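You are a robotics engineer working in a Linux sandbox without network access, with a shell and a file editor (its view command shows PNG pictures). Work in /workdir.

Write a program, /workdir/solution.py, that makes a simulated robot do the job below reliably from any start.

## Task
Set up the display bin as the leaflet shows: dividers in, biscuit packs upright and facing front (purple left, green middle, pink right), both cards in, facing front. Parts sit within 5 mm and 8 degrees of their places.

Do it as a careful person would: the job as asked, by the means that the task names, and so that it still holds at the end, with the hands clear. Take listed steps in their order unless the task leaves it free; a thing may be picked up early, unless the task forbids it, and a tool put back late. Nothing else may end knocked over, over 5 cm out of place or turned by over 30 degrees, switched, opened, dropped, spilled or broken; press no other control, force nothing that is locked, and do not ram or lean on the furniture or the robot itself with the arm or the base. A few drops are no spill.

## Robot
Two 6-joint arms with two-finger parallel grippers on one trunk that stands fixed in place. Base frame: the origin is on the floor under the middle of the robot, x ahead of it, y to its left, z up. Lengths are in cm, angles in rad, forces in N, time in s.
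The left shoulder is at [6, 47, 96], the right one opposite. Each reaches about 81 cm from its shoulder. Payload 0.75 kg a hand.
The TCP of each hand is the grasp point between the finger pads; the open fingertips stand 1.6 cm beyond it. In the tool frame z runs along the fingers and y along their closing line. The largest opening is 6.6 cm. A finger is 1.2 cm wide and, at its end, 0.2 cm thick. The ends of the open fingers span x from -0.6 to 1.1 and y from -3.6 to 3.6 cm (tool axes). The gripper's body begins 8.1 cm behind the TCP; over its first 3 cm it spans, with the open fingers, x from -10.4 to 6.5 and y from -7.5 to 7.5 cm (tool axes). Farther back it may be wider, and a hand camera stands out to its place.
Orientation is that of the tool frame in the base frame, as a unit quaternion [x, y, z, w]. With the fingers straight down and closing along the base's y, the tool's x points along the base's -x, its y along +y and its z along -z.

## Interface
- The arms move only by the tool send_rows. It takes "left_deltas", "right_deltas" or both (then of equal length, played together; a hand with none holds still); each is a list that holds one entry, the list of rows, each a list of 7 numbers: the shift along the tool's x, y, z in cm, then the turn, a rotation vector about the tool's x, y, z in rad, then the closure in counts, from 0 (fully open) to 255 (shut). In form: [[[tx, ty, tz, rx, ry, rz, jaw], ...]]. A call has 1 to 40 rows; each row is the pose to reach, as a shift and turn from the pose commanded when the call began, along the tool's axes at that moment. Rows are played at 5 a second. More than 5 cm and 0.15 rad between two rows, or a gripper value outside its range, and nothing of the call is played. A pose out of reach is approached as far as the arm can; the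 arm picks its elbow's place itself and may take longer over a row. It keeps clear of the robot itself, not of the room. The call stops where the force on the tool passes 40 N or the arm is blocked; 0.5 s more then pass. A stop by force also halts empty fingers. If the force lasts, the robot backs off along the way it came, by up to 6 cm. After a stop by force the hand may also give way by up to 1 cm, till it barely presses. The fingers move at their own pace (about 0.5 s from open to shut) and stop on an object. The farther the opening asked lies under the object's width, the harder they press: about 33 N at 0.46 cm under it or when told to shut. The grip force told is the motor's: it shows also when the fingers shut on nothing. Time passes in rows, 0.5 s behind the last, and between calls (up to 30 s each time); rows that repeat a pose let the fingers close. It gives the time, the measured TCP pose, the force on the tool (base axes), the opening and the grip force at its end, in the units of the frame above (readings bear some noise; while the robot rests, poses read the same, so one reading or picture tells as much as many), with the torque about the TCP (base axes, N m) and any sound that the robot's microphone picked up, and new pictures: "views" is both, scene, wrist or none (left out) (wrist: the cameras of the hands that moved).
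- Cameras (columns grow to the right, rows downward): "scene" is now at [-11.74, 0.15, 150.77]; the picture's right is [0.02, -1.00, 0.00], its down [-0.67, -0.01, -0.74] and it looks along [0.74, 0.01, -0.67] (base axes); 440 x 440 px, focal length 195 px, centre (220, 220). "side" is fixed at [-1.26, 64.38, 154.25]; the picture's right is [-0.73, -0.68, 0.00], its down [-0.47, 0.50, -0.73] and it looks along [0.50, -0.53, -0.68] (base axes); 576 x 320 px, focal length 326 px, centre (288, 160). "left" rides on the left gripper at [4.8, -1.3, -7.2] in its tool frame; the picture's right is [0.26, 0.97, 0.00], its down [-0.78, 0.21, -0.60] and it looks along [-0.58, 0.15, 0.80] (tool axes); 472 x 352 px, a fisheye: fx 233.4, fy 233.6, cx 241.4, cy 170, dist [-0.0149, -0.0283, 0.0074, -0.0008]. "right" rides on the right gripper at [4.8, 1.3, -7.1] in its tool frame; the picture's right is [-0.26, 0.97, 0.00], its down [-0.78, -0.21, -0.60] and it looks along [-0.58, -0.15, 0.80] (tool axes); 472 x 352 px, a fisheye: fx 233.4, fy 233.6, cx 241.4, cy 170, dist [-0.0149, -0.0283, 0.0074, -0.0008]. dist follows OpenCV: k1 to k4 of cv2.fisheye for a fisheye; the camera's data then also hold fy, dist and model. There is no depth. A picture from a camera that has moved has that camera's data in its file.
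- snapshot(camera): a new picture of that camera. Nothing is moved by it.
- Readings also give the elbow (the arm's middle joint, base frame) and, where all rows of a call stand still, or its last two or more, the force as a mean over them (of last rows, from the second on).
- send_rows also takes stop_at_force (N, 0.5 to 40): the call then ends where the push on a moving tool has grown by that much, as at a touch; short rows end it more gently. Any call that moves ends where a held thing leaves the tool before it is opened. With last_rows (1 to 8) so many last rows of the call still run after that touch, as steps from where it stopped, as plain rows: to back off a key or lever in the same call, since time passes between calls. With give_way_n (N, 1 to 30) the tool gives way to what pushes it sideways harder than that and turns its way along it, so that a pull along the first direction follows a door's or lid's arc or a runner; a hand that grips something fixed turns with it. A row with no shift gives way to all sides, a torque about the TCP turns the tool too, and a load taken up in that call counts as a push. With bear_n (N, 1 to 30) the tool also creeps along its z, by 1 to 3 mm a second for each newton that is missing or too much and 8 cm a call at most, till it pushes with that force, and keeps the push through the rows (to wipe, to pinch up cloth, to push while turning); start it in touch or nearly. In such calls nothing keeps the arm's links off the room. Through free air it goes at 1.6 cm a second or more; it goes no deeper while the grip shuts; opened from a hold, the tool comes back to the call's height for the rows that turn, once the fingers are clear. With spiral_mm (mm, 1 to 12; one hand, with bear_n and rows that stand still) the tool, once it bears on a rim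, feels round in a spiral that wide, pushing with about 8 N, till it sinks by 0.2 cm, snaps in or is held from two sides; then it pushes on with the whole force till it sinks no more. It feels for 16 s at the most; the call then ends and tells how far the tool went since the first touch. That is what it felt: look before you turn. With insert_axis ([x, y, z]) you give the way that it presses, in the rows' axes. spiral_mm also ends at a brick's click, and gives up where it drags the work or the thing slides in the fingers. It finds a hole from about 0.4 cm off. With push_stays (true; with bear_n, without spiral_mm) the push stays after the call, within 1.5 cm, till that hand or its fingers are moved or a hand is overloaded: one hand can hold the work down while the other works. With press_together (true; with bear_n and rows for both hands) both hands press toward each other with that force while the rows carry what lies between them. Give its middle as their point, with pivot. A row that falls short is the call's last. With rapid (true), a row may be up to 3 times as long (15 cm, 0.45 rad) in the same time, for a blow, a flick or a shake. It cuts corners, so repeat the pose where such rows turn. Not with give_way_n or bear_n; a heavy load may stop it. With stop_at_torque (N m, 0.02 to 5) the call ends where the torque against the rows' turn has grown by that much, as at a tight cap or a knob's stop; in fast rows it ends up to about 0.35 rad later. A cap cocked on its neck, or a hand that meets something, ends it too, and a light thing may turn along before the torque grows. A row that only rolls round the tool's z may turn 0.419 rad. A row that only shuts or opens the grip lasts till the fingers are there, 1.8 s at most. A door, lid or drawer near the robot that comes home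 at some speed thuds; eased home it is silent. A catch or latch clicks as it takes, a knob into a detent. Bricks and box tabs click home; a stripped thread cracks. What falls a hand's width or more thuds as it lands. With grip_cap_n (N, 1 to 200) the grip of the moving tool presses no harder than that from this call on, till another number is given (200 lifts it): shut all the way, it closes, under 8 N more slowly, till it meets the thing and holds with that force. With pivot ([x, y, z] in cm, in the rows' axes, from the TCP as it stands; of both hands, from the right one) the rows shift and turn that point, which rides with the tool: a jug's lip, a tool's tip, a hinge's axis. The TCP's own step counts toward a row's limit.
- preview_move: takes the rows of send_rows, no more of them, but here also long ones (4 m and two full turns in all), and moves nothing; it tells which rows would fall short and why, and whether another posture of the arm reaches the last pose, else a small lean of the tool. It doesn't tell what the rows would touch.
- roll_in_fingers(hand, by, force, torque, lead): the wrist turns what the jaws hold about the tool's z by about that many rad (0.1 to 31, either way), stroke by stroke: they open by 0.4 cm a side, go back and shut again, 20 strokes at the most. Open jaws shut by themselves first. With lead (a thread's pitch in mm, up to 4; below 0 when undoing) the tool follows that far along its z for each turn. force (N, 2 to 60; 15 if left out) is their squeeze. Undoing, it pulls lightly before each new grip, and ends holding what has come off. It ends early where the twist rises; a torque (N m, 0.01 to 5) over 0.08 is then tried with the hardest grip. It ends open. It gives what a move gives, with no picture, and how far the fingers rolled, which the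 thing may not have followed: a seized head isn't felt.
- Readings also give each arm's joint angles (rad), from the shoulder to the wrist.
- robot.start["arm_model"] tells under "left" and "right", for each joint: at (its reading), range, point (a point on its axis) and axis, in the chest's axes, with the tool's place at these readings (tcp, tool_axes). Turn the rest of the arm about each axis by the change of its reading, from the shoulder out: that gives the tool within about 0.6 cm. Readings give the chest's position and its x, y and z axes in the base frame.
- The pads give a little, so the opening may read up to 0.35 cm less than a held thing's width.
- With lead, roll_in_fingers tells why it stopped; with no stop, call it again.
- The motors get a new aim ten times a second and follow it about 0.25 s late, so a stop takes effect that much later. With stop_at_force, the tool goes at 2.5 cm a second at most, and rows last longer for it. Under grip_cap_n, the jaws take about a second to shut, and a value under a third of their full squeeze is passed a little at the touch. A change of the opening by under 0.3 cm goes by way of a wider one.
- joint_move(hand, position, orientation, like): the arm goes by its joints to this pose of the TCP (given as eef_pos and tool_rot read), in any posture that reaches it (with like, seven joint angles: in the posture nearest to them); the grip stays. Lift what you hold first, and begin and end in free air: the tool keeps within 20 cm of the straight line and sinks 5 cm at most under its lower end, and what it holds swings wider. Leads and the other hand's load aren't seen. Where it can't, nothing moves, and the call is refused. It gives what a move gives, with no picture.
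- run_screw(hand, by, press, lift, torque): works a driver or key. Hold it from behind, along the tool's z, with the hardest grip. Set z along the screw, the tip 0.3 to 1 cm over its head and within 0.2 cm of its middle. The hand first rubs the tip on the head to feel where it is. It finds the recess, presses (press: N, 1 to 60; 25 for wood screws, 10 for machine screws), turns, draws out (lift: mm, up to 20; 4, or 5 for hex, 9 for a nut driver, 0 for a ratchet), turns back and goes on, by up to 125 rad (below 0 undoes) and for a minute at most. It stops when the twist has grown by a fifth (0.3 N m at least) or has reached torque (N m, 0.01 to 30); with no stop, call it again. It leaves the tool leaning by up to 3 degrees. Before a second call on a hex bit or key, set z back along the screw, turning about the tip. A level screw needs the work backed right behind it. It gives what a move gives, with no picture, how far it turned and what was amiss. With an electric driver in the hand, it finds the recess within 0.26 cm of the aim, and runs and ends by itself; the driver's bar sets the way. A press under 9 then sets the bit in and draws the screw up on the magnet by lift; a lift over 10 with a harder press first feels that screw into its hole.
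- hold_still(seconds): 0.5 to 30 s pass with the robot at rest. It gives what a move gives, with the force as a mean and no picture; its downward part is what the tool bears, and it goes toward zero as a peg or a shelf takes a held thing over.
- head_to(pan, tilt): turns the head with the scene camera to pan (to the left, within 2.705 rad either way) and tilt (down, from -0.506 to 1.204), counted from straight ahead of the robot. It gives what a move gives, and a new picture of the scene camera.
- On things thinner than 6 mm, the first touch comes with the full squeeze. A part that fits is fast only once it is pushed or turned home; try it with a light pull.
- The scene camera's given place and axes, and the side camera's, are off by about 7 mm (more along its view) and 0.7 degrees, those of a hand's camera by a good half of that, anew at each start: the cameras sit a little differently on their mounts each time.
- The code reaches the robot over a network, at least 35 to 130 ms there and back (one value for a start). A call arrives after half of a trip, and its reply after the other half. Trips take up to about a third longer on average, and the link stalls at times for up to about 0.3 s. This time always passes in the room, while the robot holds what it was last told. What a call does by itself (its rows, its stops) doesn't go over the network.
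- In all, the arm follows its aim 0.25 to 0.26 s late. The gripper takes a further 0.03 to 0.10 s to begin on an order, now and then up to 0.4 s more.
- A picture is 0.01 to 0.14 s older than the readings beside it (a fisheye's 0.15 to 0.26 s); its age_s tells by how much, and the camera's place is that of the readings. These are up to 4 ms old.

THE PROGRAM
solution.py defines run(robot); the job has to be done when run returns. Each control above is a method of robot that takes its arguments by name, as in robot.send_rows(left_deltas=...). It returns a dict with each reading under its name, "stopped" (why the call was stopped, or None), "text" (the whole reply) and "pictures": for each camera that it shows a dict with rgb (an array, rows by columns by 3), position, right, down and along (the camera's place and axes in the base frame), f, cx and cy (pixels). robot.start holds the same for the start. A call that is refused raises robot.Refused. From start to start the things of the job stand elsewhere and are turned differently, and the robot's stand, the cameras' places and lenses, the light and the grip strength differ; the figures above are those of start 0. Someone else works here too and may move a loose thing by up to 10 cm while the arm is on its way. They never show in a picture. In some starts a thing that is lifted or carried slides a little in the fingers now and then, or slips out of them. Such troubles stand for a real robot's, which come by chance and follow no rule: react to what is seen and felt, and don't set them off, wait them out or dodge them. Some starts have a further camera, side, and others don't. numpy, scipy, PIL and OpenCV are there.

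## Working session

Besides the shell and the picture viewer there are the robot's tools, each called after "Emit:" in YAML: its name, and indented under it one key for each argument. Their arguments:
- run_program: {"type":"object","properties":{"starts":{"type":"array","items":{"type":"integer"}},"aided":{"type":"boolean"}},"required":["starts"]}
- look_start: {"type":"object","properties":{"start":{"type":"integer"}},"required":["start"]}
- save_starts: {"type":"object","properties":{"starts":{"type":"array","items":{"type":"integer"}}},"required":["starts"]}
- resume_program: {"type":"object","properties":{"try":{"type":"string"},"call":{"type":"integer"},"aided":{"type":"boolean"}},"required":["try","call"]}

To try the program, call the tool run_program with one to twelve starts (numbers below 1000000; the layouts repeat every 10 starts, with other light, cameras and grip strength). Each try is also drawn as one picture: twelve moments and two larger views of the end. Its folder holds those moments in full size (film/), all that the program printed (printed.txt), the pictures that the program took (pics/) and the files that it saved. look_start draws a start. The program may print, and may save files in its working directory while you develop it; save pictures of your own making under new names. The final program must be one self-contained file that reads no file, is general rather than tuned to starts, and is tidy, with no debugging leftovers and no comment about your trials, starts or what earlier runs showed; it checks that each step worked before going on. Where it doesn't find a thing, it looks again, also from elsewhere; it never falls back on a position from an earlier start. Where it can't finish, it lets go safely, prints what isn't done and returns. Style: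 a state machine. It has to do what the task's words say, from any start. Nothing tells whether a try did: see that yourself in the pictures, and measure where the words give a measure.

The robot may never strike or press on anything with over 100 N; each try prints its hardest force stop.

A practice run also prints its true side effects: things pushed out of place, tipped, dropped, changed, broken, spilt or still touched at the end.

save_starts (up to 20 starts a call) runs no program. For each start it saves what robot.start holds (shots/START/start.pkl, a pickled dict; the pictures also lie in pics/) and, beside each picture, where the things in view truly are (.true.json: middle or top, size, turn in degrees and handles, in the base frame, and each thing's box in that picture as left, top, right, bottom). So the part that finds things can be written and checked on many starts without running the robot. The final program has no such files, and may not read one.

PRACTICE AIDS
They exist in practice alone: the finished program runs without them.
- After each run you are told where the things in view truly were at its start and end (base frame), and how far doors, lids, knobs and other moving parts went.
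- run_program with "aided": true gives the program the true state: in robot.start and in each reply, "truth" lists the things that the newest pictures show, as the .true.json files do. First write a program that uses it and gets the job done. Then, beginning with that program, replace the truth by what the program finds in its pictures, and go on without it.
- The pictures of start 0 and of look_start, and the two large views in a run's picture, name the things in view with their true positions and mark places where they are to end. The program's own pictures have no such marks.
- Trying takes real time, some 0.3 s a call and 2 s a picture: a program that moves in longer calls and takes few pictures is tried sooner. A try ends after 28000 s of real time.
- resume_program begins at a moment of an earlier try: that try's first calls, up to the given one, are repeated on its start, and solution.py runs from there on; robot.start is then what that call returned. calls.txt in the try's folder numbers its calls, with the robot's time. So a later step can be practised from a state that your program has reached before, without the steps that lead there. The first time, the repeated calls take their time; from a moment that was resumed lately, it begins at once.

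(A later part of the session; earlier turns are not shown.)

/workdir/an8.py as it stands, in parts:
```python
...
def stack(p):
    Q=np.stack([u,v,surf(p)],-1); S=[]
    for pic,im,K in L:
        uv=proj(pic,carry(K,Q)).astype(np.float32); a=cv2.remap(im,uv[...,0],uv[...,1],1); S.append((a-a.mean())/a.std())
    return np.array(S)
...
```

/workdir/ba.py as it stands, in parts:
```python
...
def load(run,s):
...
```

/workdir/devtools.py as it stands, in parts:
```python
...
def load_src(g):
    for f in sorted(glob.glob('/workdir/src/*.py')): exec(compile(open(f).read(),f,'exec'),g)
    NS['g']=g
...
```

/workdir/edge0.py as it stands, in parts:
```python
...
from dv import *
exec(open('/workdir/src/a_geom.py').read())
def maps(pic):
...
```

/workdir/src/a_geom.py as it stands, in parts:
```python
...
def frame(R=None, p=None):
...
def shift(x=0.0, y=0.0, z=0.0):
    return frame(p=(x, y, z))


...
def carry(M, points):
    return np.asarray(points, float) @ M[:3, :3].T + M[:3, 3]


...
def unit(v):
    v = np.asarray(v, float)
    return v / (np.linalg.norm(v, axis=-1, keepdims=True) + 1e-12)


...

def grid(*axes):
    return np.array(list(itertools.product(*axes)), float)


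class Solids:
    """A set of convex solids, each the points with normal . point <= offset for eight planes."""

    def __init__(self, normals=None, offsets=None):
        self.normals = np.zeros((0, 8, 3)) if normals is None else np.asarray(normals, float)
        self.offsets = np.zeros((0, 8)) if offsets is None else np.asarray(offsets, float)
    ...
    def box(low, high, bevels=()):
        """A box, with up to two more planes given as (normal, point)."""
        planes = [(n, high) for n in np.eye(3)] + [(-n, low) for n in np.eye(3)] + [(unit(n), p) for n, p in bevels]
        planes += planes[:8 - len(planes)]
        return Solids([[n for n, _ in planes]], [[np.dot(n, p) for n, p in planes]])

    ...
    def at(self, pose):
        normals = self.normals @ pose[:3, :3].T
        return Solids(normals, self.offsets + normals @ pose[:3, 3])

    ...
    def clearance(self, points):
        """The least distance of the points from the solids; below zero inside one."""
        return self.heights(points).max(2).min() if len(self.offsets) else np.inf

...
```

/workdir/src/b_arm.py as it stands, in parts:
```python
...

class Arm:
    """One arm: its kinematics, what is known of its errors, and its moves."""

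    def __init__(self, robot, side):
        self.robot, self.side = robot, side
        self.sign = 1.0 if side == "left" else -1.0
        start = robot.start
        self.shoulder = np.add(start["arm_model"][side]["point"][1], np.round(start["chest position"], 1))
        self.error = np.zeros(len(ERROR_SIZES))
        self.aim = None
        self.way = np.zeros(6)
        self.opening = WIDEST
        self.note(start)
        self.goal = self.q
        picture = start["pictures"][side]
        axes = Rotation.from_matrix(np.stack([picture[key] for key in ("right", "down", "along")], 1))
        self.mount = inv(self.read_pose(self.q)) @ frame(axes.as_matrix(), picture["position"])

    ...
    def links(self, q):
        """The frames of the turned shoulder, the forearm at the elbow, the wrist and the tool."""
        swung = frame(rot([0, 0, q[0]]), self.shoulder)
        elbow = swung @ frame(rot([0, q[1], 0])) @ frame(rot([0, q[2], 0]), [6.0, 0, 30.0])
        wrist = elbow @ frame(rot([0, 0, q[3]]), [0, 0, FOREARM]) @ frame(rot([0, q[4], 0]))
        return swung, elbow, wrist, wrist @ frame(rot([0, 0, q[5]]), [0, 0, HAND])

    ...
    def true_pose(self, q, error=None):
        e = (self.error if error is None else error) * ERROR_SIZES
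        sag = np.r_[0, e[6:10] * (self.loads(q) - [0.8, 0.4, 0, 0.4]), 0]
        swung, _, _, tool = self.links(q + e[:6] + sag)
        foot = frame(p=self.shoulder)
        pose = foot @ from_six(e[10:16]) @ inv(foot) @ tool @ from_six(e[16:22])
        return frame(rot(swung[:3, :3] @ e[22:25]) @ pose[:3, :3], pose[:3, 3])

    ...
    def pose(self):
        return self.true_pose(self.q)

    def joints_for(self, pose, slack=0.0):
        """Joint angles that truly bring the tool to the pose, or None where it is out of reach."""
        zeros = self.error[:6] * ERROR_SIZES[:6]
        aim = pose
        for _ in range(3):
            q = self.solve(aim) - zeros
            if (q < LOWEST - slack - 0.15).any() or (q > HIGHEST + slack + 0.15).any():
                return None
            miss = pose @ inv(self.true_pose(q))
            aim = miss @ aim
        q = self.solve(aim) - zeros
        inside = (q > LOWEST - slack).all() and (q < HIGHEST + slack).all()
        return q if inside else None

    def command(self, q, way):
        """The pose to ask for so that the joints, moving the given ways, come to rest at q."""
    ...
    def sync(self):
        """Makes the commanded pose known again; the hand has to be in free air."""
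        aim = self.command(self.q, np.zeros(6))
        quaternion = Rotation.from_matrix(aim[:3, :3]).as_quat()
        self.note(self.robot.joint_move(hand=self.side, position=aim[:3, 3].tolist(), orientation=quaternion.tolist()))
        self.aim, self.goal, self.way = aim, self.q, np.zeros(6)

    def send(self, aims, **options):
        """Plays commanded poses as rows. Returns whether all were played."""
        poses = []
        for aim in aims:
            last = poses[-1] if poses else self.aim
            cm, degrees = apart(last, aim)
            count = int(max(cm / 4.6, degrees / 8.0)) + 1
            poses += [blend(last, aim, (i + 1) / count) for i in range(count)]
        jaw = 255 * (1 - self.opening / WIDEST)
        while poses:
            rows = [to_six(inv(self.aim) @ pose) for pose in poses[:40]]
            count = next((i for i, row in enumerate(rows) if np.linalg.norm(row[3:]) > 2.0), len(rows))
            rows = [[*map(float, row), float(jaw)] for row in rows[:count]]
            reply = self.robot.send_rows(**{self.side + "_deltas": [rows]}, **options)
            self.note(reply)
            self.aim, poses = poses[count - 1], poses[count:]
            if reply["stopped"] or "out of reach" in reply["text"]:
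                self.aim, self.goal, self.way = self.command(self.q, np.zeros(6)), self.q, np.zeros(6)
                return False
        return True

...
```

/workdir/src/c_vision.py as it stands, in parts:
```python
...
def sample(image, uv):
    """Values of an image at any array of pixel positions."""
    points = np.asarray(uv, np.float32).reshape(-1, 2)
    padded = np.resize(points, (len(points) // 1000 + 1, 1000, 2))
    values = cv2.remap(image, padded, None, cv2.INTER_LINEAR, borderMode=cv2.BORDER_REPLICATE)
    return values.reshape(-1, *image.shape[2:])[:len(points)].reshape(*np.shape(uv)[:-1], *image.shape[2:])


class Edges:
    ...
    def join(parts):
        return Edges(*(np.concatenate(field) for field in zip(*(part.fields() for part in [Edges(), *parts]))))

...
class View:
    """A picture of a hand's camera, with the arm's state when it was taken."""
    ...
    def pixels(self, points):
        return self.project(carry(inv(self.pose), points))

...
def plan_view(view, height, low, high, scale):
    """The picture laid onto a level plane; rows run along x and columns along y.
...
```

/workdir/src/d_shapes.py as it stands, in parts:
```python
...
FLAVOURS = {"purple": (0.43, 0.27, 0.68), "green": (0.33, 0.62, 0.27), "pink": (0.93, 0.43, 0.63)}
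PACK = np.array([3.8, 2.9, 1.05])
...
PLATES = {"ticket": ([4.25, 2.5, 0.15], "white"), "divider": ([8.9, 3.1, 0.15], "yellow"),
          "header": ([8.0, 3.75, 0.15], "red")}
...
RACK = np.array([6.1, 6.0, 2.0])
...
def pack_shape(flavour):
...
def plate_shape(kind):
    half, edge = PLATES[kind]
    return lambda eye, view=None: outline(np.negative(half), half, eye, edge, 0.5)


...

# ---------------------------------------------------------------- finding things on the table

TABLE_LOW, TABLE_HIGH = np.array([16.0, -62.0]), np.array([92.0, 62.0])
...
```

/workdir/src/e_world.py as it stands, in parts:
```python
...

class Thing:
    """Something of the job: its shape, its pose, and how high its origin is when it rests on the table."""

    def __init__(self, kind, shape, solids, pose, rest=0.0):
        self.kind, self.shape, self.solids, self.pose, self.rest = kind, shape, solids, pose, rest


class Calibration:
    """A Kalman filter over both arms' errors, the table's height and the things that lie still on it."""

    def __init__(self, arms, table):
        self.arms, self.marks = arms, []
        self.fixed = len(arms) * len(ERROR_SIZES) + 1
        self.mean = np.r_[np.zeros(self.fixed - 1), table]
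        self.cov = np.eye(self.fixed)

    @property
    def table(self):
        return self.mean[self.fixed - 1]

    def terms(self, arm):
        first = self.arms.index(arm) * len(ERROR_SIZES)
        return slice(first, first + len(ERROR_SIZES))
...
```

View /workdir/v/a.png

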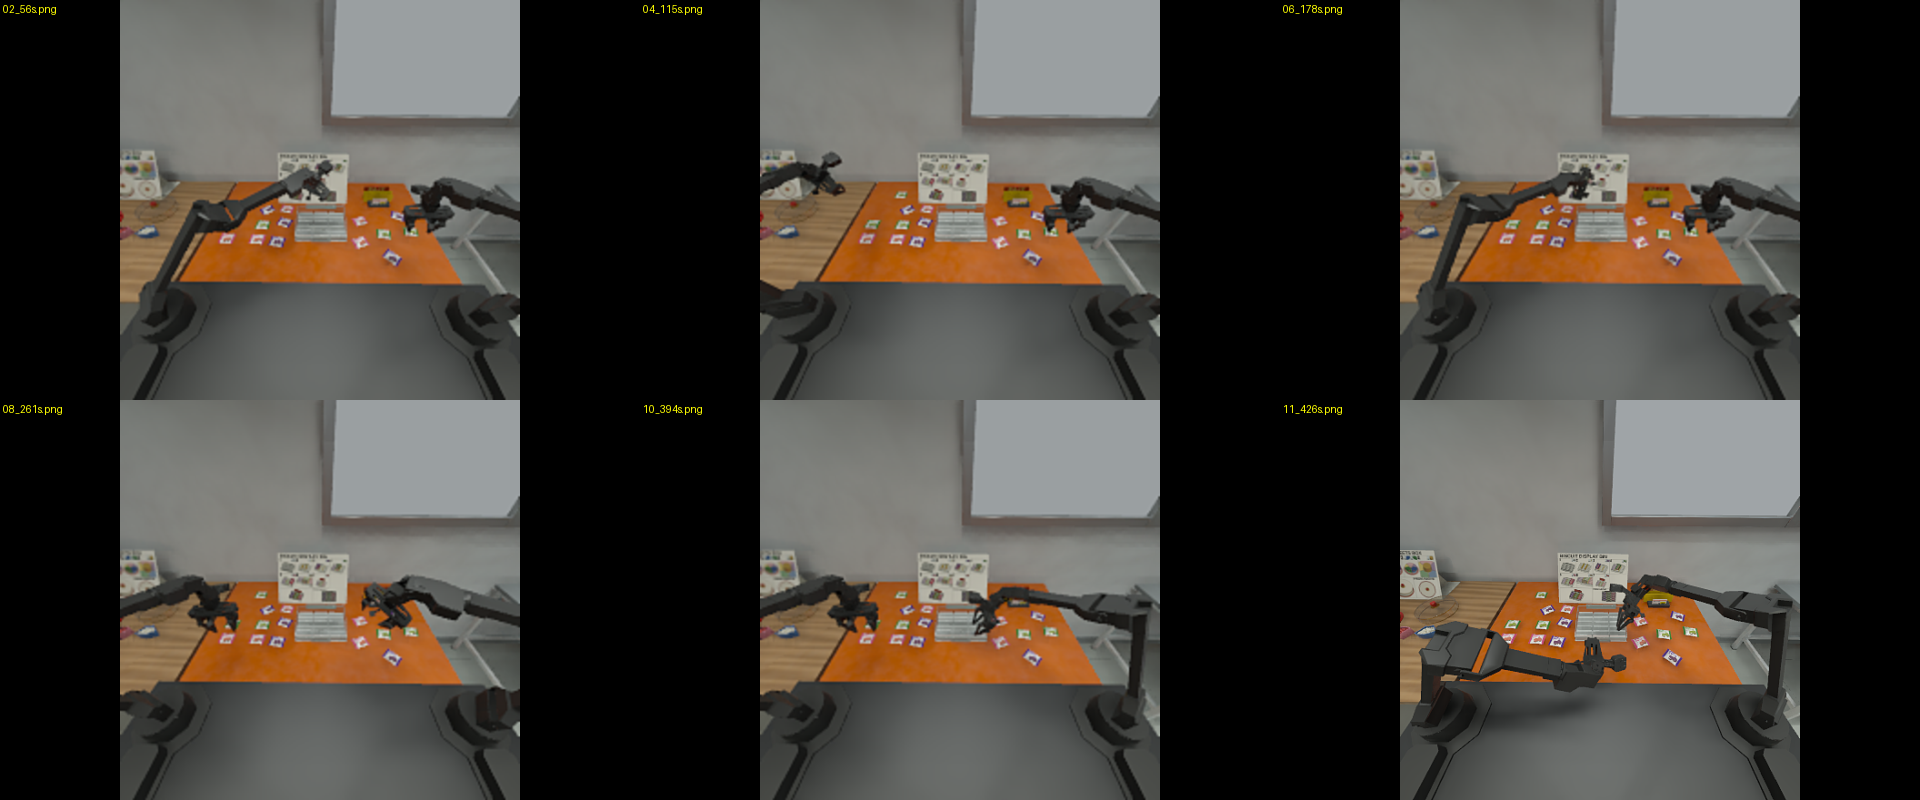

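```bash
cd /workdir; python - <<'E'
import re
p='src/a_geom.py'; s=open(p).read()
s=s.replace('''def grid(*axes):
    return np.array(list(itertools.product(*axes)), float)
''','''def grid(*axes):
    return np.array(list(itertools.product(*axes)), float)


def skin(low, high, spacing):
    """Points all over the faces of a box."""
    points = grid(*(np.linspace(a, b, int((b - a) / spacing) + 2) for a, b in zip(low, high)))
    return points[(np.isclose(points, low) | np.isclose(points, high)).any(1)]
''')
open(p,'w').write(s)
p='src/b_arm.py'; s=open(p).read()
s=s.replace('''class Arm:
    """One arm''','''def finger_skin():
    """Points along the edges of a shut finger on the +y side."""
    corners = [[(-0.15, 0, 1.65), (-3.0, 0.72, -6.1)], [(-0.15, 0.27, 1.65), (-3.0, 2.6, -6.1)],
               [(0.8, 0, 1.65), (1.65, 0.4, -2.5), (2.45, 0.5, -4.7)],
               [(0.8, 0.27, 1.65), (1.65, 1.95, -2.5), (2.45, 2.4, -4.7)]]
    return np.concatenate([np.linspace(a, b, int(abs(a[2] - b[2]) / 0.5) + 1)
                           for line in corners for a, b in zip(line, line[1:])])


FINGER = finger_skin()
FINGER_BODY = Solids.box([-3.0, 0, -7.0], [2.45, 3.0, 1.65],
                         [([-7.75, 0, 2.85], [-0.15, 0, 1.65]), ([0, 4.15, 1.68], [0, 0.27, 1.65])])
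# The rail, the bracket, the motor and the camera of a hand, and the forearm.
HAND_BOXES = (([-3.4, -7.5, -11.5], [3.2, 7.5, -6.8]), ([-10.6, -2.8, -15], [0, 2.8, -8]),
              ([-4, -4.5, -22], [4.5, 4.5, -8]), ([3, -3, -10], [6.5, 3, -6.2]))
FOREARM_BOX = ([-3.5, -4.5, -3], [3.5, 4.5, 33])
HAND_SKIN = np.concatenate([skin(*box, 3.5) for box in HAND_BOXES])
HAND_BODY = sum((Solids.box(*box) for box in HAND_BOXES), Solids())
FOREARM_SKIN = skin(*FOREARM_BOX, 4.6)


class Arm:
    """One arm''')
s=s.replace('''        self.aim = None
''','''        self.aim, self.lost, self.held = None, True, None
''')
s=s.replace('''        self.aim, self.goal, self.way = aim, self.q, np.zeros(6)
''','''        self.aim, self.goal, self.way, self.lost = aim, self.q, np.zeros(6), False
''')
s=s.replace('''                self.aim, self.goal, self.way = self.command(self.q, np.zeros(6)), self.q, np.zeros(6)
                return False''','''                self.aim, self.goal, self.way = self.command(self.q, np.zeros(6)), self.q, np.zeros(6)
                self.lost = True
                return False''')
s=s.replace('''    def joints_for(self, pose''','''    def fingers(self, opening):
        finger = FINGER + [0, opening / 2, 0]
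        return np.r_[finger, finger * [1, -1, 1]]

    def skin(self, q):
        """Points on the forearm, the hand and what it holds."""
        parts = [HAND_SKIN, self.fingers(self.width)]
        if self.held:
            parts.append(carry(self.held.grasp, self.held.skin))
        return np.r_[carry(self.true_pose(q), np.concatenate(parts)), carry(self.links(q)[1], FOREARM_SKIN)]

    def body(self, fingers=True):
        """The solids of the forearm and the hand as they stand."""
        hand = HAND_BODY
        if fingers:
            finger = FINGER_BODY.at(shift(y=self.width / 2))
            hand = hand + finger + finger.at(np.diag([1.0, -1, 1, 1]))
        return hand.at(self.pose) + Solids.box(*FOREARM_BOX).at(self.links(self.q)[1])

    def joints_for(self, pose''')
open(p,'w').write(s)

p='src/e_world.py'; s=open(p).read()
a=s.index('class Thing:'); b=s.index('class Calibration:')
s=s[:a]+'''class Thing:
    """Something of the job. While a hand holds it, grasp is its pose in the tool frame."""

    def __init__(self, kind, pose):
        self.kind, self.pose, self.grasp = kind, pose, None
        self.rest = 1.03 if kind in FLAVOURS else 0.0
        self.credit = 0

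    @property
    def shape(self):
        return SHAPES[self.kind]

    @property
    def skin(self):
        return skin(*BOXES[self.kind], 2.0)

    @property
    def solids(self):
        return Solids.box(*BOXES[self.kind]).at(self.pose)


'''+s[b:]
open(p,'w').write(s)

p='src/d_shapes.py'; s=open(p).read()
s=s.replace('''# ---------------------------------------------------------------- finding things on the table
''','''SHAPES = {"bin": bin_shape, "rack": rack_shape, **{kind: pack_shape(kind) for kind in FLAVOURS},
          **{kind: plate_shape(kind) for kind in PLATES}}
BOXES = {"bin": ([-10.6, -13.3, 0], [10.8, 13.3, 7.5]), "rack": (-RACK * [1, 1, 0], RACK),
         **{kind: (-PACK, PACK) for kind in FLAVOURS},
         **{kind: (np.negative(half), half) for kind, (half, _) in PLATES.items()}}


# ---------------------------------------------------------------- finding things on the table
''')
open(p,'w').write(s)
E
cat > cover.py <<'E'
from devtools import *
load_src(globals())
class Fake: pass
r=Fake(); r.start=pickle.load(open('shots/0/start.pkl','rb'))
a=Arm(r,'left'); pic=r.start['pictures']['left']
def cov(Q,W):
    tot=0; ims=[]
    for q,w in zip(Q,W):
        a.q=np.array(q); a.width=w; v=View(a,pic)
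        rgb,known,pts=plan_view(v,75,[16,-20],[92,62],1)
        k=cv2.erode(known.astype(np.uint8),np.ones((7,7),np.uint8))*(np.linalg.norm(pts-v.eye,axis=-1)<48)
        tot=tot+k; print(np.array(q),a.pose[:3,3],a.pose[:3,2],'eye',v.eye,'minz %.1f'%a.skin(a.q)[:,2].min(),k.sum())
    print('    '+''.join('%3d'%y for y in range(60,-20,-4)))
    for i in range(72,2,-4): print('%3d '%(i+16)+''.join('%3d'%tot[i,y+20] for y in range(60,-20,-4)))
if __name__=='__main__':
    Q=[[-0.1,-0.1,1.9,0.0,1.25,-0.1],[-0.25,0.3,1.3,0.3,1.1,1.2],[-0.05,0.35,1.35,-0.3,0.75,0.2],[-0.5,0.5,1.1,0.45,0.9,-0.5],
       [-0.45,0.25,1.5,-0.4,1.3,-1.9],[-0.8,0.0,1.9,0.2,0.9,-0.6],[-0.78,0.7,0.9,-0.07,1.25,-2.36],[-0.7,0.75,0.85,0.5,1.6,0.9],[-0.85,0.45,1.45,-0.45,1.05,-0.9],[-0.72,0.6,1.25,0.1,0.95,1.0]]
    cov(Q,[5,3.5,2,6.6,6.6,6.6,6.6,6.6,6.6,6.6])
E
python cover.py
```

```text
[-0.1  -0.1   1.9   0.    1.25 -0.1 ] [39.85 43.6  99.75] [ 0.09 -0.01 -1.  ] eye [ 34.32  42.34 106.51] minz 98.0 928
[-0.25  0.3   1.3   0.3   1.1   1.2 ] [ 58.79  38.95 104.75] [ 0.48  0.15 -0.86] eye [ 53.78  42.7  110.98] minz 102.3 652
[-0.05  0.35  1.35 -0.3   0.75  0.2 ] [ 64.21  40.06 103.48] [ 0.63 -0.23 -0.74] eye [ 55.73  40.53 105.86] minz 101.5 519
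[-0.5   0.5   1.1   0.45  0.9  -0.5 ] [ 63.35  23.42 104.13] [ 0.69  0.01 -0.72] eye [ 54.71  22.86 105.87] minz 102.0 390
[-0.45  0.25  1.5  -0.4   1.3  -1.9 ] [43.13 20.74 99.84] [-0.07 -0.38 -0.92] eye [ 44.87  18.95 108.31] minz 98.1 1586
[-0.8  0.   1.9  0.2  0.9 -0.6] [36.92 19.62 97.78] [ 0.35 -0.14 -0.93] eye [ 29.66  20.64 102.69] minz 95.9 1291
[-0.78  0.7   0.9  -0.07  1.25 -2.36] [47.47  4.11 95.12] [ 0.16 -0.25 -0.96] eye [ 47.65   1.23 103.47] minz 93.0 1558
[-0.7   0.75  0.85  0.5   1.6   0.9 ] [53.26 19.7  95.49] [ 0.27  0.4  -0.88] eye [ 49.91  21.37 103.49] minz 93.1 1511
[-0.85  0.45  1.45 -0.45  1.05 -0.9 ] [34.13  3.56 92.73] [-0.14 -0.41 -0.9 ] eye [ 30.82   4.45 100.86] minz 89.9 1231
[-0.72  0.6   1.25  0.1   0.95  1.  ] [50.25 10.34 90.37] [ 0.31 -0.16 -0.94] eye [47.83 16.48 96.22] minz 87.6 1044
     60 56 52 48 44 40 36 32 28 24 20 16 12  8  4  0 -4 -8-12-16
 88   0  1  1  1  1  1  2  2  2  3  1  1  2  2  1  0  0  0  0  0
 84   1  1  2  2  3  3  4  3  3  3  2  1  2  3  3  1  1  0  0  0
 80   1  1  1  3  3  4  2  2  2  1  0  0  1  2  2  2  1  0  0  0
 76   1  1  1  3  1  2  2  2  2  2  1  1  1  2  2  3  2  0  0  0
 72   0  0  0  1  1  1  2  1  1  1  1  1  1  1  3  3  1  1  0  0
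 68   0  0  1  1  2  2  2  1  1  2  4  4  4  4  4  4  2  1  1  0
 64   0  0  1  1  2  1  1  1  1  3  3  4  5  5  4  4  3  2  2  1
 60   0  0  1  1  3  2  3  1  1  3  3  4  5  5  3  4  4  2  2  1
 56   0  0  1  2  3  2  3  4  3  3  4  5  4  5  3  4  4  2  2  2
 52   0  0  3  3  3  2  3  4  3  3  3  5  5  5  4  4  4  3  2  2
 48   1  1  2  3  3  4  5  5  4  3  3  4  5  5  3  3  4  3  3  2
 44   1  1  2  2  3  3  4  5  5  5  4  4  4  5  3  3  3  1  1  1
 40   1  1  2  2  2  2  4  4  5  4  3  2  1  3  2  3  3  2  1  0
 36   1  1  2  1  1  1  2  2  2  3  1  1  1  1  2  2  2  2  2  1
 32   1  0  0  1  1  1  2  2  2  1  1  1  1  1  2  2  2  2  2  1
 28   0  0  0  1  1  1  1  0  0  0  1  2  2  2  2  3  2  1  1  0
 24   0  0  0  0  1  0  0  0  0  0  1  2  2  2  3  2  1  1  0  0
 20   0  0  0  0  0  0  0  0  0  0  0  1  2  2  2  2  2  1  0  0
```

```bash
cd /workdir; cat > cover2.py <<'E'
from cover import *
rng=np.random.default_rng(1)
a.q=np.array([0,0,1.9,0,1,0.]); a.width=6.6; v=View(a,pic)
ROOM=Solids.box([-50,-80,0],[17.5,80,83.5])+Solids.box([64,-20,0],[95,26,100])+Solids.box([0,-90,0],[200,90,82])
C=[]
while len(C)<5000:
    q=np.round(rng.uniform([-1.2,-.5,.7,-.7,.6,-2.5],[.4,.85,2.3,.7,1.75,2.5]),2)
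    P=a.true_pose(q)
    if P[2,2]>-.72 or P[2,3]>108 or ROOM.clearance(a.skin(q))<3 or P[1,3]<0 or P[1,3]>62: continue
    v.pose=P@a.mount; v.eye=v.pose[:3,3]
    x,y=np.meshgrid(np.arange(18,92,2.),np.arange(-12,62,2.),indexing='ij'); pts=np.stack([x,y,0*x+75],-1)
    k=(sample(v.free,v.pixels(pts))>.99)&(unit(v.eye-pts)[...,2]>.55)&(np.linalg.norm(pts-v.eye,axis=-1)<44)
    k=cv2.erode(k.astype(np.uint8),np.ones((5,5),np.uint8))
    C.append((q,k))
W=((x>=24)&(x<=82)&(y>=0)&(y<=56)&~((x>66)&(y<24))).astype(float); W*=np.where(x<30,.6,1)*np.where(y<14,.6,1)
f=np.array([0,1,1.55,1.75,1.8,1.8,1.8,1.8,1.8,1.8,1.8]); K=np.array([c[1] for c in C]); Q=np.array([c[0] for c in C])
N=8; sel=list(rng.choice(len(C),N))
for it in range(5):
    for i in range(N):
        o=[s for j,s in enumerate(sel) if j!=i]; tot=K[o].sum(0)
        g=(f[(tot+K).astype(int)]*W).sum((1,2))
        d=np.array([np.linalg.norm((Q-Q[s])[:,3:]*[2,2,.6],axis=1) for s in o]).min(0)
        sel[i]=int(np.argmax(g+25*np.minimum(d,1)))
S=Q[sel]; S=S[np.argsort(S[:,5])]; print(S.tolist()); cov(S,[6.6]*N)
E
python cover2.py
```

```text
[[-0.02, 0.45, 1.33, -0.02, 0.66, -2.36], [-0.1, 0.61, 1.02, -0.35, 1.16, -1.65], [-0.23, 0.1, 1.94, -0.69, 0.73, -1.63], [-0.67, 0.58, 1.12, -0.54, 1.6, -0.6], [-0.36, 0.12, 1.77, -0.02, 1.72, 0.7], [-0.6, 0.33, 1.65, 0.47, 1.6, 1.39], [-0.25, 0.68, 0.94, 0.65, 1.33, 2.21], [-0.51, 0.22, 1.73, 0.6, 0.75, 2.25]]
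[-0.02  0.45  1.33 -0.02  0.66 -2.36] [66.67 45.54 98.92] [ 0.65 -0.03 -0.76] eye [ 65.34  43.22 107.33] minz 96.0 1274
[-0.1   0.61  1.02 -0.35  1.16 -1.65] [64.07 34.86 97.74] [ 0.31 -0.35 -0.88] eye [ 63.07  32.98 106.3 ] minz 95.2 1401
[-0.23  0.1   1.94 -0.69  0.73 -1.63] [47.25 28.64 95.8 ] [ 0.32 -0.51 -0.8 ] eye [ 46.93  28.84 104.61] minz 93.8 1840
[-0.67  0.58  1.12 -0.54  1.6  -0.6 ] [37.58  8.88 97.04] [-0.43 -0.32 -0.85] eye [ 36.31  10.47 105.62] minz 94.4 1687
[-0.36  0.12  1.77 -0.02  1.72  0.7 ] [33.02 36.41 97.84] [-0.43  0.14 -0.89] eye [ 33.03  38.85 106.32] minz 95.2 1420
[-0.6   0.33  1.65  0.47  1.6   1.39] [40.24 34.53 94.4 ] [-0.06  0.59 -0.81] eye [ 42.    34.27 103.05] minz 91.8 1491
[-0.25  0.68  0.94  0.65  1.33  2.21] [64.61 44.15 98.42] [ 0.34  0.52 -0.78] eye [ 64.91  43.29 107.2 ] minz 96.2 1385
[-0.51  0.22  1.73  0.6   0.75  2.25] [53.12 29.45 97.02] [ 0.6   0.11 -0.79] eye [ 52.61  29.97 105.81] minz 95.3 1804
     60 56 52 48 44 40 36 32 28 24 20 16 12  8  4  0 -4 -8-12-16
 88   1  2  2  2  2  2  2  2  2  2  1  0  0  0  0  0  0  0  0  0
 84   1  2  2  2  2  2  3  4  4  2  0  1  1  0  0  0  0  0  0  0
 80   1  2  2  2  2  2  1  3  3  4  3  1  1  1  0  0  0  0  0  0
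 76   3  3  3  3  1  1  2  4  4  4  3  2  1  1  1  0  0  0  0  0
 72   4  4  4  4  3  3  3  3  4  4  3  2  2  2  2  1  0  0  0  0
 68   4  4  4  4  2  2  3  3  3  4  5  3  2  2  2  2  1  1  0  0
 64   3  4  4  4  4  4  3  4  4  3  5  3  3  2  2  2  2  1  0  0
 60   3  3  5  3  3  2  2  3  3  3  3  4  2  1  1  2  2  1  0  0
 56   3  3  4  3  2  2  2  2  3  5  3  4  3  2  1  1  1  0  0  0
 52   4  4  4  3  3  3  2  3  4  5  3  3  4  3  1  1  1  0  0  0
 48   4  3  3  4  3  3  3  3  4  5  4  3  3  3  2  1  1  0  0  0
 44   2  3  3  3  3  3  3  3  5  3  3  3  2  3  2  2  1  0  0  0
 40   1  1  3  3  3  3  4  4  4  4  4  3  3  3  3  2  1  0  0  0
 36   1  2  2  3  3  3  3  4  4  4  3  4  3  3  3  2  1  0  0  0
 32   2  2  2  3  3  3  5  4  4  4  4  5  4  3  3  2  2  1  1  1
 28   1  1  2  1  1  2  3  4  4  4  3  3  3  2  2  2  1  1  1  1
 24   1  1  1  1  1  2  2  2  2  2  2  2  3  2  2  2  1  1  1  1
 20   1  1  1  0  1  1  1  1  1  2  2  2  3  3  2  0  0  0  0  0
```

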